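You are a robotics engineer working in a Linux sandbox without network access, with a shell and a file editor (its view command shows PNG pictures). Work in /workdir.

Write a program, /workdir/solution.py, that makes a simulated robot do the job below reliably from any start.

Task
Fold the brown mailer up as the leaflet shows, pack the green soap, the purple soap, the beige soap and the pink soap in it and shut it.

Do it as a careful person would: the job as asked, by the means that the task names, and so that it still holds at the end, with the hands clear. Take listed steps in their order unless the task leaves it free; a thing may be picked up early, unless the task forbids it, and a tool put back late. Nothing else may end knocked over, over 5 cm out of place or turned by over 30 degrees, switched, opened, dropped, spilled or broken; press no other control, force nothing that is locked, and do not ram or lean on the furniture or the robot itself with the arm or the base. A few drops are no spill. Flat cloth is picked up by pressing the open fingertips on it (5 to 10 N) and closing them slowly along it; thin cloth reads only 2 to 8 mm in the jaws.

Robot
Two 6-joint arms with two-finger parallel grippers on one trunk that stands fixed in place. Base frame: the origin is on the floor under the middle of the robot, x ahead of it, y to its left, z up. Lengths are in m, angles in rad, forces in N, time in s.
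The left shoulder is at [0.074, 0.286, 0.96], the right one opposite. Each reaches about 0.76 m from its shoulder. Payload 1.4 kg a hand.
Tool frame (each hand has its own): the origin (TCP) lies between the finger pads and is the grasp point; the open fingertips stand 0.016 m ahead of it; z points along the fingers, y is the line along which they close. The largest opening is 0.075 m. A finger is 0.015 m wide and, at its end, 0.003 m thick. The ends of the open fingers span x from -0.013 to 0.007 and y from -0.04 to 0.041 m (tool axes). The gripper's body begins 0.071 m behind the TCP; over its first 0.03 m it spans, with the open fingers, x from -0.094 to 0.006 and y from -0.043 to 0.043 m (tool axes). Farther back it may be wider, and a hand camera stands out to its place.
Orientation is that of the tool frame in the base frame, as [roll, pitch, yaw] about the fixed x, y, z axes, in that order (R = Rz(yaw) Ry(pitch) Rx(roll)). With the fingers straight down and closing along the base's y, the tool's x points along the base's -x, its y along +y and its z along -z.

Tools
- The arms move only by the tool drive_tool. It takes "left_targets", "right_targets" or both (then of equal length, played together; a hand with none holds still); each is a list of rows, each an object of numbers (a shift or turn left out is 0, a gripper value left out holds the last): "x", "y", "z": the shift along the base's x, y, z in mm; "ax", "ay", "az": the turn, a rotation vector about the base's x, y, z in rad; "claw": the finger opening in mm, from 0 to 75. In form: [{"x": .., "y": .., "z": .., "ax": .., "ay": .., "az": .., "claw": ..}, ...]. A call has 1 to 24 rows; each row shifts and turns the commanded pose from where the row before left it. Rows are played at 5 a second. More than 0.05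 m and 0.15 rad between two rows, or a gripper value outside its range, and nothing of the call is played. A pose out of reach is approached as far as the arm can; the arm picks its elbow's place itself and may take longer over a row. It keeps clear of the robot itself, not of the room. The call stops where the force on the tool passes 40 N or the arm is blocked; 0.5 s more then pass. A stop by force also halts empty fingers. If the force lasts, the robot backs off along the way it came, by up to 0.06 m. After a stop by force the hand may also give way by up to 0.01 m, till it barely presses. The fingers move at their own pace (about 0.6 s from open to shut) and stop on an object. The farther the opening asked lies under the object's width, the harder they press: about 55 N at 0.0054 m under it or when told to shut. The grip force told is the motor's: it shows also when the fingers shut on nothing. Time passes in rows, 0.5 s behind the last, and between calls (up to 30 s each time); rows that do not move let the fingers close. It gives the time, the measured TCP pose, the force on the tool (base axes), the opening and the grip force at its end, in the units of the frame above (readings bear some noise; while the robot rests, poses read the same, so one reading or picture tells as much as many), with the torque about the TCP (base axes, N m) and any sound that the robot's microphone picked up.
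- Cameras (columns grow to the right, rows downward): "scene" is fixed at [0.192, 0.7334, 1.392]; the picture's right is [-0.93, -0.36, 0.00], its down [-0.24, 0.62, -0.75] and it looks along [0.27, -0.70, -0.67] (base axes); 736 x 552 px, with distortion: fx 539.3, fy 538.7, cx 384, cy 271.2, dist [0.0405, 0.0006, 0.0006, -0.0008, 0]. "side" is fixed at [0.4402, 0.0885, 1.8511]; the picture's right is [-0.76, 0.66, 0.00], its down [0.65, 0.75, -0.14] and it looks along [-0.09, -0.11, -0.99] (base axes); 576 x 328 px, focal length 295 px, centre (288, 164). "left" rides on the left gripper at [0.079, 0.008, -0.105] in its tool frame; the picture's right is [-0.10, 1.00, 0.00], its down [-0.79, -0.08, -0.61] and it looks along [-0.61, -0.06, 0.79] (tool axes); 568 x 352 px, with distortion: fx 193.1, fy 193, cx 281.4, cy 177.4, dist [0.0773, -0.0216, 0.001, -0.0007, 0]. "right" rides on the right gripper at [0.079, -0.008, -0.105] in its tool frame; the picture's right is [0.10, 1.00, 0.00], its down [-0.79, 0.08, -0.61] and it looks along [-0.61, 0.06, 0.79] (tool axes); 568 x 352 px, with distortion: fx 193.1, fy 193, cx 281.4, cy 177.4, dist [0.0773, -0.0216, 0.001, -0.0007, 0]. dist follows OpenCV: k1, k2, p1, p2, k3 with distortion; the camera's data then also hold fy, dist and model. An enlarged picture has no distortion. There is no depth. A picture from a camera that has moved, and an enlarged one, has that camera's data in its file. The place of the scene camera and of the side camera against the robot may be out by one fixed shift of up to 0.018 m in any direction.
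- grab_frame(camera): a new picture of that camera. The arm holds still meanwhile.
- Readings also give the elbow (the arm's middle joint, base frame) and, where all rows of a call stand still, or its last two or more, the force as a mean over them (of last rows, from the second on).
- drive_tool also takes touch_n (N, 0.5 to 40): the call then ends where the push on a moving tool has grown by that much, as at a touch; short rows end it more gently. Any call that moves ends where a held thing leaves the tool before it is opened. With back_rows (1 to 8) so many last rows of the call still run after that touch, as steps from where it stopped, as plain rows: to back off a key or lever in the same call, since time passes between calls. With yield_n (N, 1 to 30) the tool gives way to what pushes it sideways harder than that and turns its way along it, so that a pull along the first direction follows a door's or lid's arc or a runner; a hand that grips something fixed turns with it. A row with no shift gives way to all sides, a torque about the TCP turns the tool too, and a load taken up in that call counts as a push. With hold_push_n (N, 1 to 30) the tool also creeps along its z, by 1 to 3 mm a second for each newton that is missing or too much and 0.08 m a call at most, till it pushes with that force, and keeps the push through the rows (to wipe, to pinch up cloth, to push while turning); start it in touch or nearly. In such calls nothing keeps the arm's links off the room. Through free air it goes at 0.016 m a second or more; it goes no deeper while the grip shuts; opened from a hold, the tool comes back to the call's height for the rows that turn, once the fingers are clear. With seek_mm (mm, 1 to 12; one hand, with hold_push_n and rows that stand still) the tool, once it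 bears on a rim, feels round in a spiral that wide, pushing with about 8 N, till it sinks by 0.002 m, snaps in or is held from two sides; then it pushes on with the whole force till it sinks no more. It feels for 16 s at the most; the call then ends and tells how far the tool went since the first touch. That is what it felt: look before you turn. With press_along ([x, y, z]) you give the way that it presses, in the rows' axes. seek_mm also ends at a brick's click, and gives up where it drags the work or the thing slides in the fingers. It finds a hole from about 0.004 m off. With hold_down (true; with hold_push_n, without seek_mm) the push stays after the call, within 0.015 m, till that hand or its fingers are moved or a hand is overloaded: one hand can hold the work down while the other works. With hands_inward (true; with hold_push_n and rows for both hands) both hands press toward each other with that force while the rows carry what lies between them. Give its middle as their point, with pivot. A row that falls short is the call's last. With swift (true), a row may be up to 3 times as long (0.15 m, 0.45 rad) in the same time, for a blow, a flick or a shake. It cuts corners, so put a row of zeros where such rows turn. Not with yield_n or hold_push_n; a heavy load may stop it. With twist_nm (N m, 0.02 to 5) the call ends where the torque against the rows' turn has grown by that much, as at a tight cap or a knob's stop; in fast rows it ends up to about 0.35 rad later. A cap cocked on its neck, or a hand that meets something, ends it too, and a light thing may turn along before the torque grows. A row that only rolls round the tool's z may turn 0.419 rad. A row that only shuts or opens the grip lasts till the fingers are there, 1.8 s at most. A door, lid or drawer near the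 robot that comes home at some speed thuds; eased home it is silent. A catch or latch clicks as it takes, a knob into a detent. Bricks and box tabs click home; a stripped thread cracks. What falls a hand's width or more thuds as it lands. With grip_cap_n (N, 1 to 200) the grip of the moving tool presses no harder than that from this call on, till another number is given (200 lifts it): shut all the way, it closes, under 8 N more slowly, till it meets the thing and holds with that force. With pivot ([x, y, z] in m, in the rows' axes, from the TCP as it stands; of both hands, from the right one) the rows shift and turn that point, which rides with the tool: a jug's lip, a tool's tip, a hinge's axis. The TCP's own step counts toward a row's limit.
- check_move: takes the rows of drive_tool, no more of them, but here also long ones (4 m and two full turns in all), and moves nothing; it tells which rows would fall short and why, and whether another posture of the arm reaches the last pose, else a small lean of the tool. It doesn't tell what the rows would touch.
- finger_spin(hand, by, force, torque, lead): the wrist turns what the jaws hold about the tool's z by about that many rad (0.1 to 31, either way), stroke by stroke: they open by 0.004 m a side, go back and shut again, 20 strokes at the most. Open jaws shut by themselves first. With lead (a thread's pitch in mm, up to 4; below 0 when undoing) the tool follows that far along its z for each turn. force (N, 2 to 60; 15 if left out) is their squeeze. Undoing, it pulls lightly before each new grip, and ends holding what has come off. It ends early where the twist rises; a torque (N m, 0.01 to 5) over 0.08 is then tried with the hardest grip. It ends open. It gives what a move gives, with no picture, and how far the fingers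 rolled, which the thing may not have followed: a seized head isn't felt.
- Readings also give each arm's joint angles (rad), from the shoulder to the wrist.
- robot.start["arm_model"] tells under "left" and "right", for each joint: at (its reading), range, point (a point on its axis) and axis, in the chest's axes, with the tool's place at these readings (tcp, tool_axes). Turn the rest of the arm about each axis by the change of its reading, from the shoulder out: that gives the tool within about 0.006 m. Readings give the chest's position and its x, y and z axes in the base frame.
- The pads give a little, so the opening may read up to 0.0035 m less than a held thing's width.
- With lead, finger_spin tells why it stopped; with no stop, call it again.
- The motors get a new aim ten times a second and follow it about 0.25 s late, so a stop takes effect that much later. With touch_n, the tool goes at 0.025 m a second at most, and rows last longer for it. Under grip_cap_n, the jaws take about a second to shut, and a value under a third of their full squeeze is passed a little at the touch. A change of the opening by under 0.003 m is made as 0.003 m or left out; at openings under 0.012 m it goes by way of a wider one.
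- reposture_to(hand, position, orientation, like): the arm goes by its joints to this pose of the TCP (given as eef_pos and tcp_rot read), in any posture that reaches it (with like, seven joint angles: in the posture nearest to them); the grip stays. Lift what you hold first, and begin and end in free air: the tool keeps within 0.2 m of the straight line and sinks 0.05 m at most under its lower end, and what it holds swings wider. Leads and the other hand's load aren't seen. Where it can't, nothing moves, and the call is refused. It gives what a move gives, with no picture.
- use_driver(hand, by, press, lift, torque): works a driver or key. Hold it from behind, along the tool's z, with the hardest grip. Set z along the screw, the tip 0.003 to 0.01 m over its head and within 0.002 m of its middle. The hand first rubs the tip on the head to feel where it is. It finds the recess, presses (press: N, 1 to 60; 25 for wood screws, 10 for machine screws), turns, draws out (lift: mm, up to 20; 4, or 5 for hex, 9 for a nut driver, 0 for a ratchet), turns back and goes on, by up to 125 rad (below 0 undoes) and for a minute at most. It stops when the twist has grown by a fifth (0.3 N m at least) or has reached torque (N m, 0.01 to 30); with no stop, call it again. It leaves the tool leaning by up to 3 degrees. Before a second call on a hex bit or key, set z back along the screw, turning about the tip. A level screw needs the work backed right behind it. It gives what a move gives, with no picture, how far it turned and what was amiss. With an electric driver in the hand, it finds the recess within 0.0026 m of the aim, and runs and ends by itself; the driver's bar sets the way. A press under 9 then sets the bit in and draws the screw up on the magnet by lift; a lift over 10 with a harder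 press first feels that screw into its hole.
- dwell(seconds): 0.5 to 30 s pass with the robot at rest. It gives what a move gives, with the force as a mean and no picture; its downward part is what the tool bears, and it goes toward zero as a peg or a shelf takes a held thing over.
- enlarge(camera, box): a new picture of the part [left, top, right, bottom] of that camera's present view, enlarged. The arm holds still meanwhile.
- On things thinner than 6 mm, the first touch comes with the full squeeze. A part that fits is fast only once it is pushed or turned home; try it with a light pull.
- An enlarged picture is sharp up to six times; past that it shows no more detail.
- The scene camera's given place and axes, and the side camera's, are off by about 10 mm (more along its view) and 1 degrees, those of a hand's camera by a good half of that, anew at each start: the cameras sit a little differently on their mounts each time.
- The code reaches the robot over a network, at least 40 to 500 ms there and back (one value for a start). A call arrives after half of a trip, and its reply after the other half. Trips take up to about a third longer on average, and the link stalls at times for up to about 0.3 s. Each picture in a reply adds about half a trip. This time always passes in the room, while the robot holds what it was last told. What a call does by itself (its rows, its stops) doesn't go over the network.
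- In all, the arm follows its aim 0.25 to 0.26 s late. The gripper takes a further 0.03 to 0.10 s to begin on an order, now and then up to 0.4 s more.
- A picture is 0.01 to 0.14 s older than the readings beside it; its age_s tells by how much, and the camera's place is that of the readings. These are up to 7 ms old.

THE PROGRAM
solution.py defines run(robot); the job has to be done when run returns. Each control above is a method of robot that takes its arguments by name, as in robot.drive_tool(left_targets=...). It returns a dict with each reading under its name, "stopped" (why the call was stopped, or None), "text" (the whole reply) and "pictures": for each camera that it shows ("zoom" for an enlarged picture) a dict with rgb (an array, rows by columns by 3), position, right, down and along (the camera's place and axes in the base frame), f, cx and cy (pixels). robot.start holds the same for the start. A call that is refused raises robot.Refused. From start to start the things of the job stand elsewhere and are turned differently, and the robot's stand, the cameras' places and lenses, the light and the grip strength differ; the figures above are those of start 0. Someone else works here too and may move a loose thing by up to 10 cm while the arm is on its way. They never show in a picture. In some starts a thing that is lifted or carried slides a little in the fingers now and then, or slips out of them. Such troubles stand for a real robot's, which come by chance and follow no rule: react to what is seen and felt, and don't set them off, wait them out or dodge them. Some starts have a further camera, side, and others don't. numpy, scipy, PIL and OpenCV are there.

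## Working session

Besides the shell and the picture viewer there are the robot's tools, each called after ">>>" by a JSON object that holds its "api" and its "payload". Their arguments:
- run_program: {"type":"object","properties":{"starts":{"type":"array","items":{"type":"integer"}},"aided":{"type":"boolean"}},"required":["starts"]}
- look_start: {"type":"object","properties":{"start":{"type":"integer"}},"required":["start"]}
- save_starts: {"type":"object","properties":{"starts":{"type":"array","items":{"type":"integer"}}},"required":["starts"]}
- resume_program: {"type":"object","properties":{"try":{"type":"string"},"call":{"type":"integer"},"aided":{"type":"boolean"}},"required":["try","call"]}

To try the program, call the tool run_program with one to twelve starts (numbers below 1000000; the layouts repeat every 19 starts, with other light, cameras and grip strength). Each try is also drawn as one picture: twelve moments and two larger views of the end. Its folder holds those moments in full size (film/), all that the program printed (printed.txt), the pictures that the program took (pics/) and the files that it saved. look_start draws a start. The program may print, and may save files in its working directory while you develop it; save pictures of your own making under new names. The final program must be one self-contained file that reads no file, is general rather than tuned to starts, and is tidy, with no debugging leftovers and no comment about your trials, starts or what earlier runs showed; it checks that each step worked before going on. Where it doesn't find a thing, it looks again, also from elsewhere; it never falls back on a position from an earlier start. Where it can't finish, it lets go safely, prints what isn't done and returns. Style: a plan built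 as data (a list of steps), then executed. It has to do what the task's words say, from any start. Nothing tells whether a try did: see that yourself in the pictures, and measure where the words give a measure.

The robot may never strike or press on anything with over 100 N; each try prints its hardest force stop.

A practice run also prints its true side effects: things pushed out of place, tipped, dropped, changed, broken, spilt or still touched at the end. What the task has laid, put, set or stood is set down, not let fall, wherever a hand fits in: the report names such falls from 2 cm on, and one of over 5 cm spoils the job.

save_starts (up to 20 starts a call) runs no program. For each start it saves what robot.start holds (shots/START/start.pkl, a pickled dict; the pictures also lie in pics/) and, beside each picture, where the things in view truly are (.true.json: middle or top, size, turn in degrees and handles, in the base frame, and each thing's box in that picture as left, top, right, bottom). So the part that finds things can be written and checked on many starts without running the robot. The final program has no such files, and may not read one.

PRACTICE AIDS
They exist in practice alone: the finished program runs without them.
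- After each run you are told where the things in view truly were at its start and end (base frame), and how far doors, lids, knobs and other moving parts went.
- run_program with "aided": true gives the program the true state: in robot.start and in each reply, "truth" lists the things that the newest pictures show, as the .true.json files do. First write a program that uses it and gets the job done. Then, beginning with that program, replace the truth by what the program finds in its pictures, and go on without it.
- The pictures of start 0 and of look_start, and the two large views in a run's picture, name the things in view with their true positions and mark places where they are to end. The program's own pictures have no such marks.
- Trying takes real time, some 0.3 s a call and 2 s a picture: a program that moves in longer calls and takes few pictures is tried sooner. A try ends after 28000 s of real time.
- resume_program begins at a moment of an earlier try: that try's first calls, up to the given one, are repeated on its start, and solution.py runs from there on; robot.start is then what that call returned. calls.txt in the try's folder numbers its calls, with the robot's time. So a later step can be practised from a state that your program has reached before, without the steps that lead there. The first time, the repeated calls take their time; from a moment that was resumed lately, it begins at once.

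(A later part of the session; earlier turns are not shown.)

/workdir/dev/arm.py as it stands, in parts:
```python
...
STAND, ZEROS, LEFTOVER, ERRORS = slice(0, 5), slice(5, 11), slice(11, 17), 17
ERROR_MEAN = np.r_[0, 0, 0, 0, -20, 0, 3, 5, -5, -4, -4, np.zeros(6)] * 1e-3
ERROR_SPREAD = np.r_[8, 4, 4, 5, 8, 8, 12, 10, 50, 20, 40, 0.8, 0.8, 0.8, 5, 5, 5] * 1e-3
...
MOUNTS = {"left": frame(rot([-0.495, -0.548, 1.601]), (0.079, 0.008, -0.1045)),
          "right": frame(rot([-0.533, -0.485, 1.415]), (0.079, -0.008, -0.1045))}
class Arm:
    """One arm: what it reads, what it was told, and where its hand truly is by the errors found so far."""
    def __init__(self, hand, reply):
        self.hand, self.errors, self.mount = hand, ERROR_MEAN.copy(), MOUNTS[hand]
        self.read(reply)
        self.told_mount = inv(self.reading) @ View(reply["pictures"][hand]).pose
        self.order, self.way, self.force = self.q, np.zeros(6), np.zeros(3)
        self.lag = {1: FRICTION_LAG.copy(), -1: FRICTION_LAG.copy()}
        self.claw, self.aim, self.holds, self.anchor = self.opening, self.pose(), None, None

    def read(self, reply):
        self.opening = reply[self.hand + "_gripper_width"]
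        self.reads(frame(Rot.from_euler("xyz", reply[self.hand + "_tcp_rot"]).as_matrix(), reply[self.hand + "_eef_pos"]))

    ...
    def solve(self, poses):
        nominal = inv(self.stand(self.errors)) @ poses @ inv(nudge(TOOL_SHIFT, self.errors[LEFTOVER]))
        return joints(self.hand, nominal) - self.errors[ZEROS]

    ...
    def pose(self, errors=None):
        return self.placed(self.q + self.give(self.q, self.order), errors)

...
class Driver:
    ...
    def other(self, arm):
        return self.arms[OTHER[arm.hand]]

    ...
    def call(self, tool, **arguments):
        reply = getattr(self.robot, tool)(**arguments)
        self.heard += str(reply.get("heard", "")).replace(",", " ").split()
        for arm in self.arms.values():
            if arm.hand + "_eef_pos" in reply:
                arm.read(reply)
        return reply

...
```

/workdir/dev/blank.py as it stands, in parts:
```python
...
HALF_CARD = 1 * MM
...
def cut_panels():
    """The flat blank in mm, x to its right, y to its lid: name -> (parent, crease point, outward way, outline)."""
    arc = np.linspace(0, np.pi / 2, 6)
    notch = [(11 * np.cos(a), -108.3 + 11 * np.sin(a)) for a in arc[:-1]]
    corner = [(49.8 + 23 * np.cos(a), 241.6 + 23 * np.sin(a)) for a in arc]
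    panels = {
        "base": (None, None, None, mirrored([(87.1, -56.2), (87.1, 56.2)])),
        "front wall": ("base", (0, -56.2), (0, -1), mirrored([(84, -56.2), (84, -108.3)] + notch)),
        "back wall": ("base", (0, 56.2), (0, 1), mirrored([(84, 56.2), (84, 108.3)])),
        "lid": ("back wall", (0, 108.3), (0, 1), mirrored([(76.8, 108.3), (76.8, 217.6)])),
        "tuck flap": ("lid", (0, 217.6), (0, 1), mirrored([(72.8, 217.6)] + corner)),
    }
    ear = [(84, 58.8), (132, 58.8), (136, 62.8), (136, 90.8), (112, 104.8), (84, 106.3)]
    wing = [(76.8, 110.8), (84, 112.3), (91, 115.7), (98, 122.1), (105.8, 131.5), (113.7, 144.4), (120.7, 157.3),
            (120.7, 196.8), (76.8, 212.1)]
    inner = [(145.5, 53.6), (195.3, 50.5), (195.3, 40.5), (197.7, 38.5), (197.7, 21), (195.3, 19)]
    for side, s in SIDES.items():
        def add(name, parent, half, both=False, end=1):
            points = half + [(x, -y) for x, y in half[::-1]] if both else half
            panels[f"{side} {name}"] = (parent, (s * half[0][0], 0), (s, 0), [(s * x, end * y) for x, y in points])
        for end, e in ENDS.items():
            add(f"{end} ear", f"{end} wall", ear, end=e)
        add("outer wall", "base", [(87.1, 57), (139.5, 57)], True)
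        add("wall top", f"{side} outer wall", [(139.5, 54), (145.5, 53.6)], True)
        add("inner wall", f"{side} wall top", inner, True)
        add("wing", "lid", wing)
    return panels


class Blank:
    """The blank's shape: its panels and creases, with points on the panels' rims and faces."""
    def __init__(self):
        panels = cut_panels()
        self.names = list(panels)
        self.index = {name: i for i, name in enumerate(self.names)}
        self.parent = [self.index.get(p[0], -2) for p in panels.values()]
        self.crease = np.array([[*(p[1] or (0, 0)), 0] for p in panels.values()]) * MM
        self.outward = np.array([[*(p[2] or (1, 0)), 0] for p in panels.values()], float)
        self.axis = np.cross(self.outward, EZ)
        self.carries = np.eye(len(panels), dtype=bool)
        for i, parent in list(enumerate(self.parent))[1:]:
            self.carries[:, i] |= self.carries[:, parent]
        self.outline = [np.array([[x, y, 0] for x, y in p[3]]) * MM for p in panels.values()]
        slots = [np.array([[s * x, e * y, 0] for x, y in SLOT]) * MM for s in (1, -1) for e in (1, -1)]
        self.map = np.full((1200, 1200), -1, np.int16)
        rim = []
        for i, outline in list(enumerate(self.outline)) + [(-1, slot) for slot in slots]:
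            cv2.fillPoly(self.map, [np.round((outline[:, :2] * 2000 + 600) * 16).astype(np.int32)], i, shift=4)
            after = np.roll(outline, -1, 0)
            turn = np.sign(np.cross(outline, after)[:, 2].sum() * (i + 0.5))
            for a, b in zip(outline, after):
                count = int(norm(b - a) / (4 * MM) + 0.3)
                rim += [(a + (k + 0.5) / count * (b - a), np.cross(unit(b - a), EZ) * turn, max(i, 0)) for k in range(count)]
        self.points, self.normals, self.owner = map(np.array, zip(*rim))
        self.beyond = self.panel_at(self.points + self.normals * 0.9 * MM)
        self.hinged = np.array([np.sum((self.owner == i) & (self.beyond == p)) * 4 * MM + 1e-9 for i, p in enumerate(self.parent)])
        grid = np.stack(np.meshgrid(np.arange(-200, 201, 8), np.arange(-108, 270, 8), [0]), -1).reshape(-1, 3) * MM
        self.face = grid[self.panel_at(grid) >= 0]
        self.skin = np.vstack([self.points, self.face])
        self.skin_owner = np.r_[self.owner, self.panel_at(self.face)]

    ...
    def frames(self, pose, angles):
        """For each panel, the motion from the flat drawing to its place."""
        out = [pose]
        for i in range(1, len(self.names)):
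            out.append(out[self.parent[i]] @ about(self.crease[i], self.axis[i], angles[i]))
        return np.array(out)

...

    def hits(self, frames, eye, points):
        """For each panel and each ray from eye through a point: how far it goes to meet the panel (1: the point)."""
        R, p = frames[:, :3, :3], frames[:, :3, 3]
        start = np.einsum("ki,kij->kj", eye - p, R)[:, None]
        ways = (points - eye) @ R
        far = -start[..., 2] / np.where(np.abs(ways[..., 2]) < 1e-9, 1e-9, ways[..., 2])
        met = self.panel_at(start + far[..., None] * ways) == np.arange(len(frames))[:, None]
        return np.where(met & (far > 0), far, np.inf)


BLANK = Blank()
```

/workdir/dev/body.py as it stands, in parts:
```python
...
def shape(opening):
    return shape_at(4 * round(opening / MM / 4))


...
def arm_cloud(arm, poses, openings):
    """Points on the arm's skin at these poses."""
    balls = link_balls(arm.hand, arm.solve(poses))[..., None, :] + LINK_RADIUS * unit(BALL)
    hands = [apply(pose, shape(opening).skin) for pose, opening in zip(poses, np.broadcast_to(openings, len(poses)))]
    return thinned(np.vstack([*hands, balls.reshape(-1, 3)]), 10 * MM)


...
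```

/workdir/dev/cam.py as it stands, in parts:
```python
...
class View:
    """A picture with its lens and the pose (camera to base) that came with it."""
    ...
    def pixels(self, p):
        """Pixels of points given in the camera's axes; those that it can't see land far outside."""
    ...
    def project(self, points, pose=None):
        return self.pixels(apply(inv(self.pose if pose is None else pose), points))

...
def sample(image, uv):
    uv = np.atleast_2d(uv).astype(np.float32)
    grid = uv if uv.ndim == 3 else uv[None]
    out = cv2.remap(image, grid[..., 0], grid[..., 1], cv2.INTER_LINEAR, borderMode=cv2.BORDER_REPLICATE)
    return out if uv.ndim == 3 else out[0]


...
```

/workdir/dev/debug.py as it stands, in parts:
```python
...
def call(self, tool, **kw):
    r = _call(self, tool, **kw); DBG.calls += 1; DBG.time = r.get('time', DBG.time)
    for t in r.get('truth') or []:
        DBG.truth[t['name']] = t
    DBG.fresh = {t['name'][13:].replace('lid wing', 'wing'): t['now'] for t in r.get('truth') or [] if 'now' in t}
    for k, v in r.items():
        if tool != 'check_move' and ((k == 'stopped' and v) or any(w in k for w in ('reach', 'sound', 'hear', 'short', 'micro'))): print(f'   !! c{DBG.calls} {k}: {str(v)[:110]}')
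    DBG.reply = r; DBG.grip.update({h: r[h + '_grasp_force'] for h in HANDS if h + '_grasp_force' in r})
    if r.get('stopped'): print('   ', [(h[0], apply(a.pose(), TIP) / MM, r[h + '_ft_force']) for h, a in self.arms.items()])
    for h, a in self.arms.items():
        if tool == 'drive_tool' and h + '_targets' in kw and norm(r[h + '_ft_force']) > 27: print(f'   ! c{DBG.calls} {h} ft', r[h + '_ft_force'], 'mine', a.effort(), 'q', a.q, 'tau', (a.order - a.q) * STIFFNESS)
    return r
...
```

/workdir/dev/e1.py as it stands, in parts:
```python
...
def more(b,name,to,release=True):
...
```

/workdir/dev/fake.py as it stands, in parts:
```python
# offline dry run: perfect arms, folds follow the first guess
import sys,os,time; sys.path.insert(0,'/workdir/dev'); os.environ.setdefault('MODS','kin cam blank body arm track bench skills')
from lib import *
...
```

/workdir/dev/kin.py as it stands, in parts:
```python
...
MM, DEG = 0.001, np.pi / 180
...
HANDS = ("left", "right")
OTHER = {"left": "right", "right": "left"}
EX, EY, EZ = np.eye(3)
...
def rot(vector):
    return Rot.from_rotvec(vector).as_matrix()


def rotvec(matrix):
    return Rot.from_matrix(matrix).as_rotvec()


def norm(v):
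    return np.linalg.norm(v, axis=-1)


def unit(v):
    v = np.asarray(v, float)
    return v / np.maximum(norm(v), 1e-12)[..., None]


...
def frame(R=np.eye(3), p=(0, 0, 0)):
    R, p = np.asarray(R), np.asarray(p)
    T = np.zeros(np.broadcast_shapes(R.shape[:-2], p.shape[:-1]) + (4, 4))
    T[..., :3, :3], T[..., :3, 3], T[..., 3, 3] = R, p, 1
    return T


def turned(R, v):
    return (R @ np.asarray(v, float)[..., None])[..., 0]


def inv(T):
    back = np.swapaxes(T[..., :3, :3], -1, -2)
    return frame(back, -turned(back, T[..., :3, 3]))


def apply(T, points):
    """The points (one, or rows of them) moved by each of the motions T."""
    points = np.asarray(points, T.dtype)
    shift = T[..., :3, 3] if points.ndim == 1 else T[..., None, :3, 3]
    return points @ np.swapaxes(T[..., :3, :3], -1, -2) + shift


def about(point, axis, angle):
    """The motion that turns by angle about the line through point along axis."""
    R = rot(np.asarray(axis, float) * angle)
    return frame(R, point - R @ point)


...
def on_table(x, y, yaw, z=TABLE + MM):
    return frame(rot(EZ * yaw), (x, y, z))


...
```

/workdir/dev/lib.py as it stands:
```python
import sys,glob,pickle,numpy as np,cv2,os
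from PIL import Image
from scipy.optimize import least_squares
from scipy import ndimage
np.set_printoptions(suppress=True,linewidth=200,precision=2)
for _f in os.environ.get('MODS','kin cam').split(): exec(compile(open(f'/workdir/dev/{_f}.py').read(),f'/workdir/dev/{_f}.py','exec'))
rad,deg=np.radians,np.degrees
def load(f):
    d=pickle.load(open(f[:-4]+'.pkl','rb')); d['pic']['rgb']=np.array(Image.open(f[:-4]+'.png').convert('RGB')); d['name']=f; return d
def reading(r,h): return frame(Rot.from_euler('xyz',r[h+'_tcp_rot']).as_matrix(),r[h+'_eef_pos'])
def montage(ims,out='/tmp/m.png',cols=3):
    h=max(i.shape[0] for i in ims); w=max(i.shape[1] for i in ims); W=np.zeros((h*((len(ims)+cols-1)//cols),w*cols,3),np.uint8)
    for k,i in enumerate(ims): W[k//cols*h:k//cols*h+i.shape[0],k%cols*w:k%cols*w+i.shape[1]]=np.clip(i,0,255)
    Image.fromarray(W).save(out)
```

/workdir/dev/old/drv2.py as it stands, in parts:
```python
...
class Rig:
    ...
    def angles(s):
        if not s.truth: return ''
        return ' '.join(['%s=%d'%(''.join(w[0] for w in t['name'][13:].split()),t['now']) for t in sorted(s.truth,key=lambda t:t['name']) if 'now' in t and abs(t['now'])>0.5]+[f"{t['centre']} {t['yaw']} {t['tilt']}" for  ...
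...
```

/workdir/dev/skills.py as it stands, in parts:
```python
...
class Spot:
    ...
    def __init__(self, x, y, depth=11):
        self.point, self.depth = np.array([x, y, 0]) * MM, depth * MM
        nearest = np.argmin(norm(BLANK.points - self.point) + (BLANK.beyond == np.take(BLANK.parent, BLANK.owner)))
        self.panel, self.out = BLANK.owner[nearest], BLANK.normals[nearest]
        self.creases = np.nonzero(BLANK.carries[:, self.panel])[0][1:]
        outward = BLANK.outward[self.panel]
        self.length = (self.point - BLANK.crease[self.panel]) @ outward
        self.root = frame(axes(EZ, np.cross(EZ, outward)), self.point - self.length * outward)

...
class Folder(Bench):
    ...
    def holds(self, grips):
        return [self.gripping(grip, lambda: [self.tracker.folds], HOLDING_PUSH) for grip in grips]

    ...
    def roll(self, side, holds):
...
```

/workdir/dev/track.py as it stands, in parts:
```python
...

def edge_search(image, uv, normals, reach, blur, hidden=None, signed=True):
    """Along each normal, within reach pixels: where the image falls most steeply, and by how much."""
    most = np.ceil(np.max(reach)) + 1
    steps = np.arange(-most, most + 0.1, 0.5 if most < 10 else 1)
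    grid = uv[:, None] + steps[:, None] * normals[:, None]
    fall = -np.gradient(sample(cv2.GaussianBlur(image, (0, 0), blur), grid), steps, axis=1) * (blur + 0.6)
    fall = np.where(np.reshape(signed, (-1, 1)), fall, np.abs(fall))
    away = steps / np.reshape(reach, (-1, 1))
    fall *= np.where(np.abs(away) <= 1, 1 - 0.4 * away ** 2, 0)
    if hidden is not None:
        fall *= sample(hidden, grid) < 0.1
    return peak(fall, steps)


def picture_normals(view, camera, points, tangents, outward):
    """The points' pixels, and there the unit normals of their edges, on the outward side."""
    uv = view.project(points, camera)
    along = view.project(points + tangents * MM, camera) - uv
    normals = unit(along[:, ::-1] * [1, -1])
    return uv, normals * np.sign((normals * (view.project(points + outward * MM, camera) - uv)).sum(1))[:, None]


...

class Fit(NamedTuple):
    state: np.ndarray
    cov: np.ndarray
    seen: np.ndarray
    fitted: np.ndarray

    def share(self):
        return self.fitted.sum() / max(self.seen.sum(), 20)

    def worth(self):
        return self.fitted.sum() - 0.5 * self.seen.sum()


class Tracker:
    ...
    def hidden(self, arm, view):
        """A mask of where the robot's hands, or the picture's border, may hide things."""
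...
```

View /tmp/m.png

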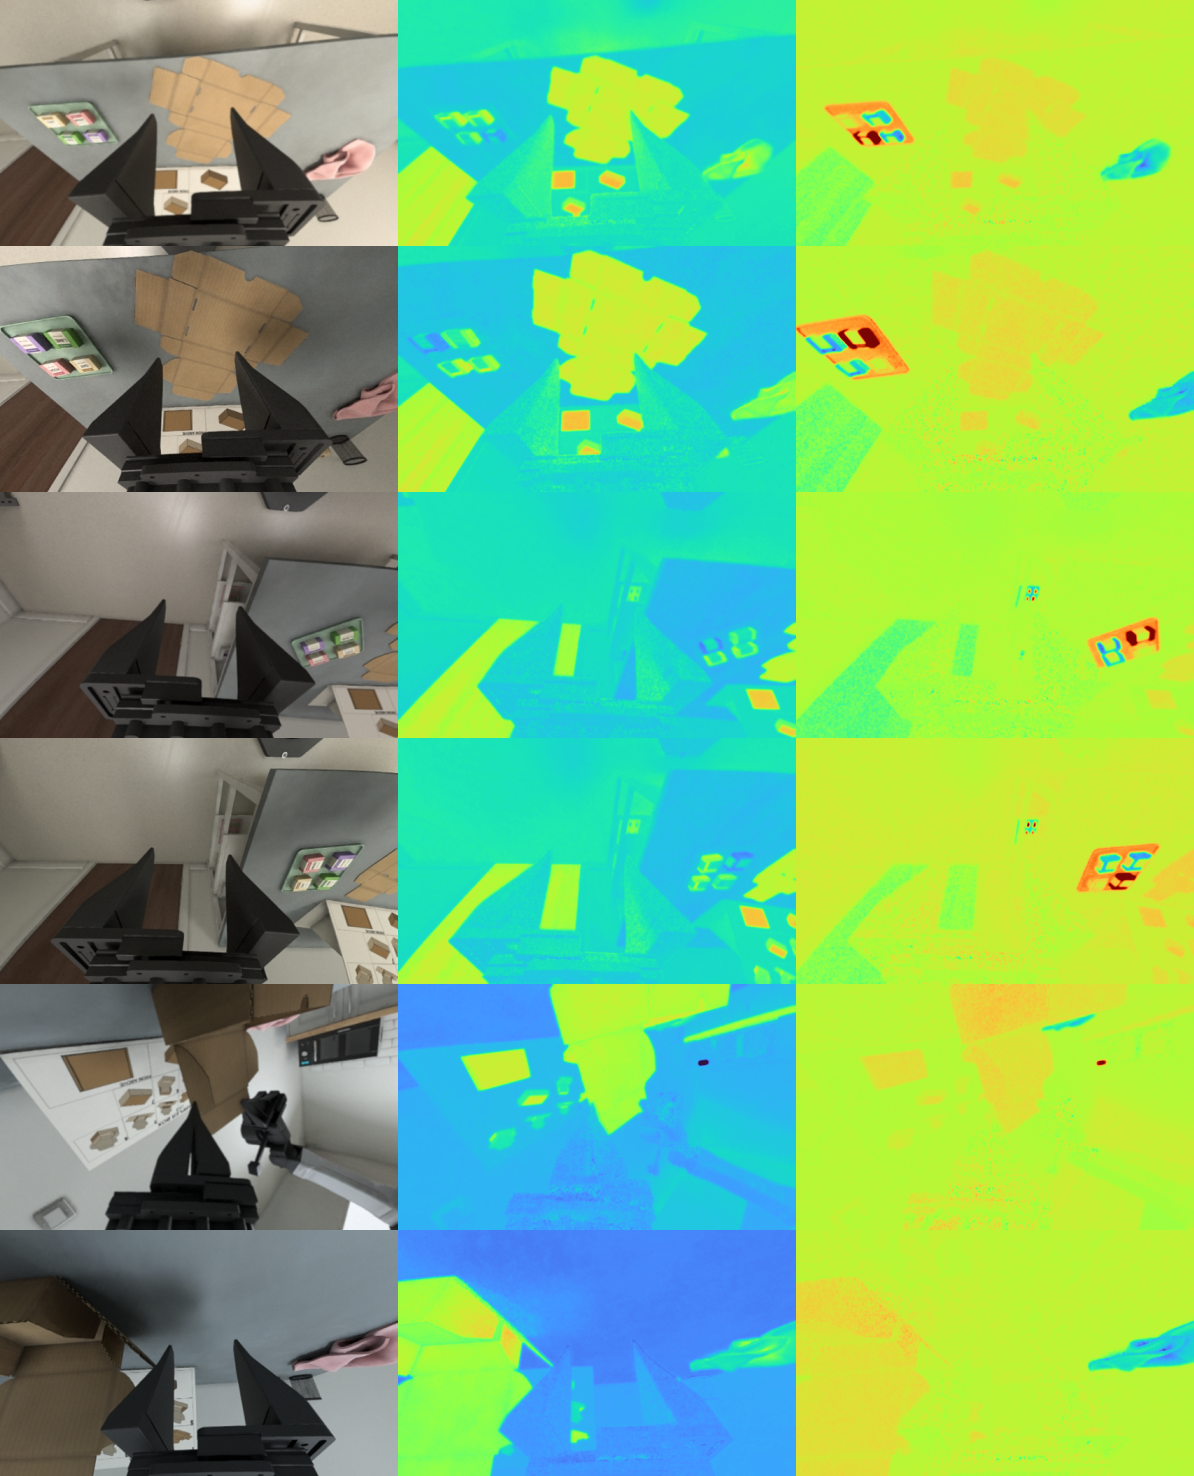

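```bash
cd /workdir && cp dev/track.py dev/old/track_edges.py && cp dev/skills.py dev/old/skills_054.py && cp dev/bench.py dev/old/bench_054.py && python3 - <<'EOF'
p='dev/track.py'; s=open(p).read()
s=s[:s.index("class Fit(NamedTuple)")]
s=s.replace("def edge_search(image, uv, normals, reach, blur, hidden=None, signed=True):","def edge_search(image, uv, normals, reach, blur, hidden=None):")
s=s.replace("    fall = np.where(np.reshape(signed, (-1, 1)), fall, np.abs(fall))\n","")
s+='''def tints(rgb):
    """For each pixel, how warm and how green its colour is, whatever its brightness."""
    sharp, soft = (np.log(cv2.GaussianBlur(rgb, (0, 0), blur) + 8) for blur in (0.7, 1.3))
    return np.dstack([sharp[..., 0] - sharp[..., 2], soft @ np.float32([-0.5, 1, -0.5])])


class Sight:
    """A hand camera's picture, sorted into card, other things, and what the robot itself may hide."""

    def __init__(self, arm, view, other):
        self.arm, self.view, self.tints = arm, view, tints(view.rgb)
        self.brown = view.rgb[..., 0] - view.rgb[..., 2]
        self.hidden = np.ones_like(self.brown)
        self.hidden[3:-3, 3:-3] = 0
        own = shape(arm.opening).skin
        points = np.vstack([apply(arm.pose(), own[own[:, 2] > -0.095]), arm_cloud(other, other.pose()[None], other.opening)])
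        local = apply(inv(self.camera()), points)
        for uv, depth in zip(view.pixels(local), local[:, 2]):
            if depth > 0.02:
                cv2.circle(self.hidden, (round(uv[0]), round(uv[1])), round(2 + 0.008 * view.focal[0] / depth), 1, -1)
        tint = arm.card_tint
        if tint is None:
            tint = np.median(self.tints[self.tints[..., 0] >= min(np.median(self.tints[..., 0]) + 0.35, self.tints[..., 0].max())], 0)
        warmer, greener = np.moveaxis(self.tints - tint.astype(np.float32), -1, 0)
        self.card = np.clip(1.5 + warmer / 0.28, 0, 1) * (np.abs(greener) < 0.11)

    def camera(self):
        return self.arm.pose() @ self.arm.mount

    def silhouette(self, frames, scale, camera=None):
        """The part of the picture, at this scale, that the mailer would fill."""
        local = inv(self.camera() if camera is None else camera) @ frames
        T = local[BLANK.rim_owner]
        points = turned(T[:, :3, :3], BLANK.rim) + T[:, :3, 3]
        mask = np.zeros((self.view.size[::-1] * scale).astype(int), np.uint8)
        for face in (-HALF_CARD, HALF_CARD) if scale > 1 else (0,):
            p = points + face * T[:, :3, 2]
            uv = np.round(((self.view.pixels(p) + 0.5) * scale - 0.5) * 16).astype(np.int32)
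            for rim, ahead in zip(np.split(uv, BLANK.rim_ends), np.split(p[:, 2] > 0.015, BLANK.rim_ends)):
                if ahead.sum() > 2:
                    cv2.fillPoly(mask, [rim[ahead]], 1, shift=4)
        return mask

    def gains(self, frames):
        """At half the scale, what it speaks for a model that it covers each pixel."""
        _, blobs = cv2.connectedComponents((self.card > 0.5).astype(np.uint8))
        own = np.isin(blobs, blobs[self.silhouette(frames, 1) > 0])
        gain = (self.card * (1 + 0.8 * own) - 1) * (1 - self.hidden)
        return 4 * cv2.resize(gain.astype(np.float32), None, fx=0.5, fy=0.5, interpolation=cv2.INTER_AREA)


class Tracker:
    """A Kalman filter over the errors of both arms, the mailer's place and its folds, fed with its silhouettes."""

    MAILER, PLACE, FOLDS = slice(2 * ERRORS, None), slice(2 * ERRORS, 2 * ERRORS + 3), slice(2 * ERRORS + 3, None)

    def __init__(self, arms):
        self.arms = arms
        self.state = np.r_[ERROR_MEAN, ERROR_MEAN, np.zeros(3 + len(BLANK.names))]
        self.cov = np.diag(np.r_[ERROR_SPREAD, ERROR_SPREAD, 0.03, 0.03, 0.1, np.zeros(len(BLANK.names))] ** 2)
        self.slots = {hand: np.arange(ERRORS) + i * ERRORS for i, hand in enumerate(HANDS)}
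        self.last = {hand: arm.q for hand, arm in arms.items()}
        self.locked = np.arange(len(BLANK.names)) == 0
        self.adopt(self.state)

    def adopt(self, state):
        self.state, self.place, self.folds = state, state[self.PLACE], state[self.FOLDS]
        for hand, arm in self.arms.items():
            arm.errors = state[self.slots[hand][0]:self.slots[hand][-1] + 1]

    def box(self):
        return on_table(*self.place)

    def frames(self, folds=None):
        return BLANK.frames(self.box(), self.folds if folds is None else folds)

    def doubt(self, slid=0, creases=(), by=8 * DEG):
        """Allow for the mailer having slid and turned, and for these creases having changed."""
        spread = np.zeros(len(self.state))
        spread[self.PLACE] = slid, slid, 10 * slid
        spread[self.FOLDS][list(creases)] = by
        spread[self.FOLDS][self.locked] = 0
        self.cov = self.cov + np.diag(spread ** 2)

    def lock(self, creases, angles):
        """These creases can't move any more."""
        self.folds[creases], self.locked[creases] = angles, True
        slots = self.FOLDS.start + np.array(creases)
        self.cov[slots], self.cov[:, slots] = 0, 0

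    def age(self, arm):
        """What was left over of an arm's error fades as its posture changes."""
        kept = np.exp(-0.05 - norm(arm.q - self.last[arm.hand]) / 0.6)
        slots, self.last[arm.hand] = self.slots[arm.hand][LEFTOVER], arm.q
        self.state[slots] *= kept
        self.cov[slots] *= kept
        self.cov[:, slots] *= kept
        self.cov[slots, slots] += (1 - kept ** 2) * ERROR_SPREAD[LEFTOVER] ** 2

    def search(self, sights, creases):
        """Shift the mailer and swing these creases till it covers the card in the pictures; gives how well it does.
        What is far from what was expected needs the more evidence, the surer that was."""
        expected, spread = self.state[self.MAILER].copy(), np.sqrt(np.diag(self.cov)[self.MAILER])
        spread = np.maximum(spread, np.r_[5 * MM, 5 * MM, np.full(len(spread) - 2, 2 * DEG)])
        seen = [(sight, sight.camera(), sight.gains(self.frames())) for sight in sights]

        def worth(x):
            frames = BLANK.frames(on_table(*x[:3]), x[3:])
            covered = sum(gain[sight.silhouette(frames, 0.5, camera) > 0].sum() for sight, camera, gain in seen)
            return covered - 45 * np.log1p(((x - expected) / spread) ** 2).sum()
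        best, most = expected, worth(expected)
        for step, swings in ((16, ()), (6, np.arange(0, 170, 14)), (3, (-8, -4, 4, 8)), (1.5, (-3, 3))):
            for i in [0, 1, 2, 0, 1] + [3 + crease for crease in creases if not self.locked[crease]]:
                values = best[i] + step * np.array([-3, -2, -1, 1, 2, 3]) * (MM if i < 2 else 0.5 * DEG)
                if i > 2:
                    values = np.array(swings) * DEG + best[i] * (step < 6)
                for value in values:
                    tried = np.where(np.arange(len(best)) == i, value, best)
                    if (found := worth(tried)) > most:
                        best, most = tried, found
        jumps = np.r_[np.zeros(2 * ERRORS), np.minimum(np.abs(best - expected), 3 * spread)]
        self.state[self.MAILER], self.cov = best, self.cov + np.diag(jumps ** 2)
        return most

    def outline(self, sight):
        """The mailer's outline as the camera should see it: pixels, normals, and how each moves with the state."""
        arm, view, camera, frames = sight.arm, sight.view, sight.camera(), self.frames()
        own = np.tile(np.nonzero(~BLANK.at_root)[0], 2)
        owner = BLANK.owner[own]
        R = frames[owner, :3, :3]
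        points, along = turned(R, BLANK.points[own]) + frames[owner, :3, 3], turned(R, np.cross(BLANK.normals[own], EZ))
        aside = np.cross(along, unit(camera[:3, 3] - points)) * np.repeat([1, -1], len(own) // 2)[:, None]
        broadside, aside = norm(aside), unit(aside)
        faces = R[:, :, 2] * np.sign((R[:, :, 2] * aside).sum(1))[:, None]
        points = points + HALF_CARD * np.where((BLANK.beyond[own] < 0)[:, None], faces, aside)
        uv, normals = picture_normals(view, camera, points, along, aside)
        mask = self.silhouette_of(sight, frames)
        keep = view.holds(uv) & (sample(sight.hidden, uv) < 0.1) & (broadside > 0.35)
        for beyond in (0.9, 2, 3.5):
            keep &= sample(mask, 2 * (uv + beyond * normals) + 0.5) < 0.5
        points, uv, normals, owner = points[keep], uv[keep], normals[keep], owner[keep]
        slope = np.column_stack([((view.project(points + 1e-5 * e, camera) - uv) * normals).sum(1) / 1e-5 for e in np.eye(3)])
        lines = np.hstack([slope, np.cross(points, slope)])
        H = np.zeros((len(points), len(self.state)))
        for slot, change in zip(self.slots[arm.hand], np.eye(ERRORS) * 1e-5):
            motion = arm.pose(arm.errors + change) @ arm.mount @ inv(camera)
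            H[:, slot] = -lines @ np.r_[motion[:3, 3], rotvec(motion[:3, :3])] / 1e-5
        H[:, self.PLACE] = np.column_stack([slope[:, :2], lines @ np.r_[np.cross(frames[0, :3, 3], EZ), EZ]])
        hinges, ways = BLANK.hinges(frames)
        H[:, self.FOLDS] = lines @ np.hstack([np.cross(hinges, ways), ways]).T * BLANK.carries.T[owner]
        return uv, normals, H

    def silhouette_of(self, sight, frames):
        return sight.silhouette(frames, 2).astype(np.float32)

    def fit(self, sights):
        """Suit the state to the outlines in the pictures; gives the share of them that is found where it should be."""
        prior, prior_cov = self.state.copy(), self.cov
        for most in (20, 12, 8, 5, 3, 3):
            rows = []
            for sight in sights:
                uv, normals, H = self.outline(sight)
                if len(uv):
                    reach = np.minimum(most, 3 + 3 * np.sqrt(((H @ prior_cov) * H).sum(1)))
                    image = sight.brown if most < 5 else 20 * sight.card
                    offset, strength = edge_search(image, uv, normals, reach, 0.7 + most / 30, sight.hidden)
                    inner, outer = (sample(sight.card, uv + (offset + k)[:, None] * normals) for k in (-1.5, 3))
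                    rows.append((H, offset, reach, (strength > 2.5) & (inner > 0.3) & (outer < 0.5)))
            if not rows:
                return 0
            H, offset, reach, found = map(np.concatenate, zip(*rows))
            wanted, change, noise = offset + H @ (self.state - prior), self.state - prior, 0.2 + reach / 8
            for slack in (3, 2, 1, 1):
                weights = found / (1 + ((wanted - H @ change) / noise / slack) ** 2) ** 2 / (3 * noise) ** 2
                cov = np.linalg.solve(np.eye(len(prior)) + prior_cov @ (H.T * weights) @ H, prior_cov)
                change = cov @ (H.T * weights) @ wanted
            self.adopt(prior + change)
        self.cov = (cov + cov.T) / 2
        return np.sum(found & (np.abs(wanted - H @ change) < 1.3)) / max(len(found), 40)

    def update(self, sights, creases=()):
        """Take in pictures, after these creases may have swung; tells whether the mailer was made out in them."""
        for sight in sights:
            self.age(sight.arm)
        state, cov = self.state.copy(), self.cov
        self.search(sights, creases)
        self.share = self.fit(sights)
        if self.share < 0.7:
            self.adopt(state)
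            self.cov = cov
            return False
        for sight in sights:
            inside = cv2.erode(sight.silhouette(self.frames(), 1), np.ones((5, 5))) > sight.hidden
            if sight.arm.card_tint is None and inside.sum() > 500:
                sight.arm.card_tint = np.median(sight.tints[inside], 0)
        return True
'''
s=s.replace("mask = self.silhouette_of(sight, frames)","mask = sight.silhouette(frames, 2).astype(np.float32)").replace('''    def silhouette_of(self, sight, frames):
        return sight.silhouette(frames, 2).astype(np.float32)

''','')
open(p,'w').write(s)

p='dev/blank.py'; s=open(p).read()
s=s.replace("""        self.hinged = np.array([np.sum((self.owner == i) & (self.beyond == p)) * 4 * MM + 1e-9 for i, p in enumerate(self.parent)])
""","""        self.at_root = self.beyond == np.take(self.parent, self.owner)
        self.hinged = np.bincount(self.owner, self.at_root) * 4 * MM
        rims = [np.vstack([np.linspace(a, b, 1 + int(norm(b - a) / 0.02), endpoint=False) for a, b in zip(outline, np.roll(outline, -1, 0))])
                for outline in self.outline]
        self.rim, self.rim_ends = np.vstack(rims), np.cumsum([len(rim) for rim in rims])[:-1]
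        self.rim_owner = np.repeat(np.arange(len(rims)), [len(rim) for rim in rims])
""")
s=s.replace("""        out = [pose]
        for i in range(1, len(self.names)):
            out.append(out[self.parent[i]] @ about(self.crease[i], self.axis[i], angles[i]))
        return np.array(out)""","""        R = rot(self.axis * angles[:, None])
        out = frame(R, self.crease - turned(R, self.crease))
        out[0] = pose
        for i in range(1, len(out)):
            out[i] = out[self.parent[i]] @ out[i]
        return out""")
a=s.index("    def hits(self"); b=s.index("BLANK = Blank()")
s=s[:a].rstrip()+"\n\n\n"+s[b:]
open(p,'w').write(s)
p='dev/arm.py'; s=open(p).read()
s=s.replace("self.hand, self.errors, self.mount = hand, ERROR_MEAN.copy(), MOUNTS[hand]","self.hand, self.errors, self.mount, self.card_tint = hand, ERROR_MEAN.copy(), MOUNTS[hand], None")
open(p,'w').write(s)
p='dev/skills.py'; s=open(p).read()
s=s.replace("+ (BLANK.beyond == np.take(BLANK.parent, BLANK.owner)))","+ BLANK.at_root)")
open(p,'w').write(s)
EOF
cat > dev/show.py <<'EOF'
# show.py run call... : replay the tracker on saved pictures and draw the model (red before, green/blue after)
import sys,os; sys.path.insert(0,'/workdir/dev'); os.environ.setdefault('MODS','kin cam blank body arm track')
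from lib import *
import copy,time
def rebuild(f):
    d=pickle.load(open(f,'rb')); d['pic']['rgb']=cv2.imdecode(d['rgb'],1); arms={h:Arm.__new__(Arm) for h in HANDS}; tr=Tracker.__new__(Tracker); tr.arms=arms
    for h,a in arms.items(): a.card_tint=None; a.__dict__.update(d['state']['arms'][h])
    tr.locked=np.arange(17)==0; tr.__dict__.update(d['state']['tracker']); tr.adopt(tr.state)
    g=os.path.dirname(f)+'/g'+os.path.basename(f)[1:5]+'.pkl'; d['guess']=pickle.load(open(g,'rb')) if os.path.exists(g) else None
    d['true']={t['name'][13:].replace('lid wing','wing'):t['now'] for t in d['truth'] or [] if 'now' in t}
    return d,tr,arms[d['hand']],View(d['pic'])
def sights_of(f):
    d,tr,arm,v=rebuild(f); out=[Sight(arm,v,tr.arms[OTHER[arm.hand]])]
    g=glob.glob(os.path.dirname(f)+'/c%04d_%s.pkl'%(int(os.path.basename(f)[1:5])-1,OTHER[arm.hand]))
    if g and d['guess'] is not None:
        d2,_,_,v2=rebuild(g[0]); out.insert(0,Sight(tr.arms[OTHER[arm.hand]],v2,arm)); d['true'].update(d2['true'])
    return d,tr,out
def draw(im,tr,s,col=None,S=1):
    uv,n,H=tr.outline(s)
    if not len(uv): return
    off,st=edge_search(s.brown,uv,n,3+0*uv[:,0],0.8,s.hidden)
    for p,o,k in zip(uv,off,st): cv2.circle(im,tuple(np.round((p*S+(S-1)/2)*16).astype(int)),8+8*S,col or ((0,255,0) if k>2.5 and abs(o)<1.3 else (0,60,255)),-1,cv2.LINE_AA,4)
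def files(run,calls):
    fs=sorted(glob.glob(f'/workdir/runs/{run}*/c[0-9]*.pkl'))
    return [f for f in fs if not calls or int(os.path.basename(f)[1:5]) in calls]
def short(n): return ''.join(w[0] for w in n.split()) + {'wall top': 'T', 'wing': 'g', 'lid': 'id'}.get(n.split(' ', 1)[-1], '')
if __name__=='__main__':
    ims=[]; S=int(os.environ.get('S',1)); mode=os.environ.get('D','pf')
    for f in files(sys.argv[1],[int(c) for c in sys.argv[2:]]):
        d,tr,ss=sights_of(f); pics=[cv2.resize(s.view.rgb.astype('u1'),None,fx=S,fy=S,interpolation=cv2.INTER_CUBIC) for s in ss]
        if 'p' in mode: [draw(im,tr,s,(255,0,0),S) for im,s in zip(pics,ss)]
        g=d['guess']
        if g is not None and isinstance(g[0],dict):
            for n,a in g[0].items(): tr.folds[BLANK.index[n]]=a
            g=range(17)
        f0=tr.folds.copy(); t=time.time(); [tr.age(s.arm) for s in ss]; tr.search(ss,g or ()); q=tr.fit(ss)
        print(os.path.basename(f),'%.2f %.1fs'%(q,time.time()-t),tr.place*[1e3,1e3,1/DEG],' '.join(f'{short(n)}={f0[i]/DEG:.0f}>{tr.folds[i]/DEG:.0f}({d["true"].get(n,np.nan):.0f})' for i,n in enumerate(BLANK.names) if abs(f0[i]-tr.folds[i])>4*DEG or abs(tr.folds[i]/DEG-d['true'].get(n,tr.folds[i]/DEG))>5))
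        if 'f' in mode: [draw(im,tr,s,None,S) for im,s in zip(pics,ss)]
        for im in pics: cv2.putText(im,os.path.basename(f)[:-4]+' %.2f'%q,(4,14),0,0.5,(255,255,0)); ims.append(im)
    montage(ims,cols=int(os.environ.get('C',3)))
EOF
python3 dev/show.py 054 549 557 587 592 600 630 636 648
```

```text
/workdir/dev/track.py:156: RuntimeWarning: invalid value encountered in sqrt
  expected, spread = self.state[self.MAILER].copy(), np.sqrt(np.diag(self.cov)[self.MAILER])
Traceback (most recent call last):
  File "/workdir/dev/show.py", line 36, in <module>
    f0=tr.folds.copy(); t=time.time(); [tr.age(s.arm) for s in ss]; tr.search(ss,g or ()); q=tr.fit(ss)
                                                                                             ~~~~~~^^^^
  File "/workdir/dev/track.py", line 216, in fit
    offset, strength = edge_search(image, uv, normals, reach, 0.7 + most / 30, sight.hidden)
                       ~~~~~~~~~~~^^^^^^^^^^^^^^^^^^^^^^^^^^^^^^^^^^^^^^^^^^^^^^^^^^^^^^^^^^
  File "/workdir/dev/track.py", line 8, in edge_search
    steps = np.arange(-most, most + 0.1, 0.5 if most < 10 else 1)
ValueError: arange: cannot compute length
```

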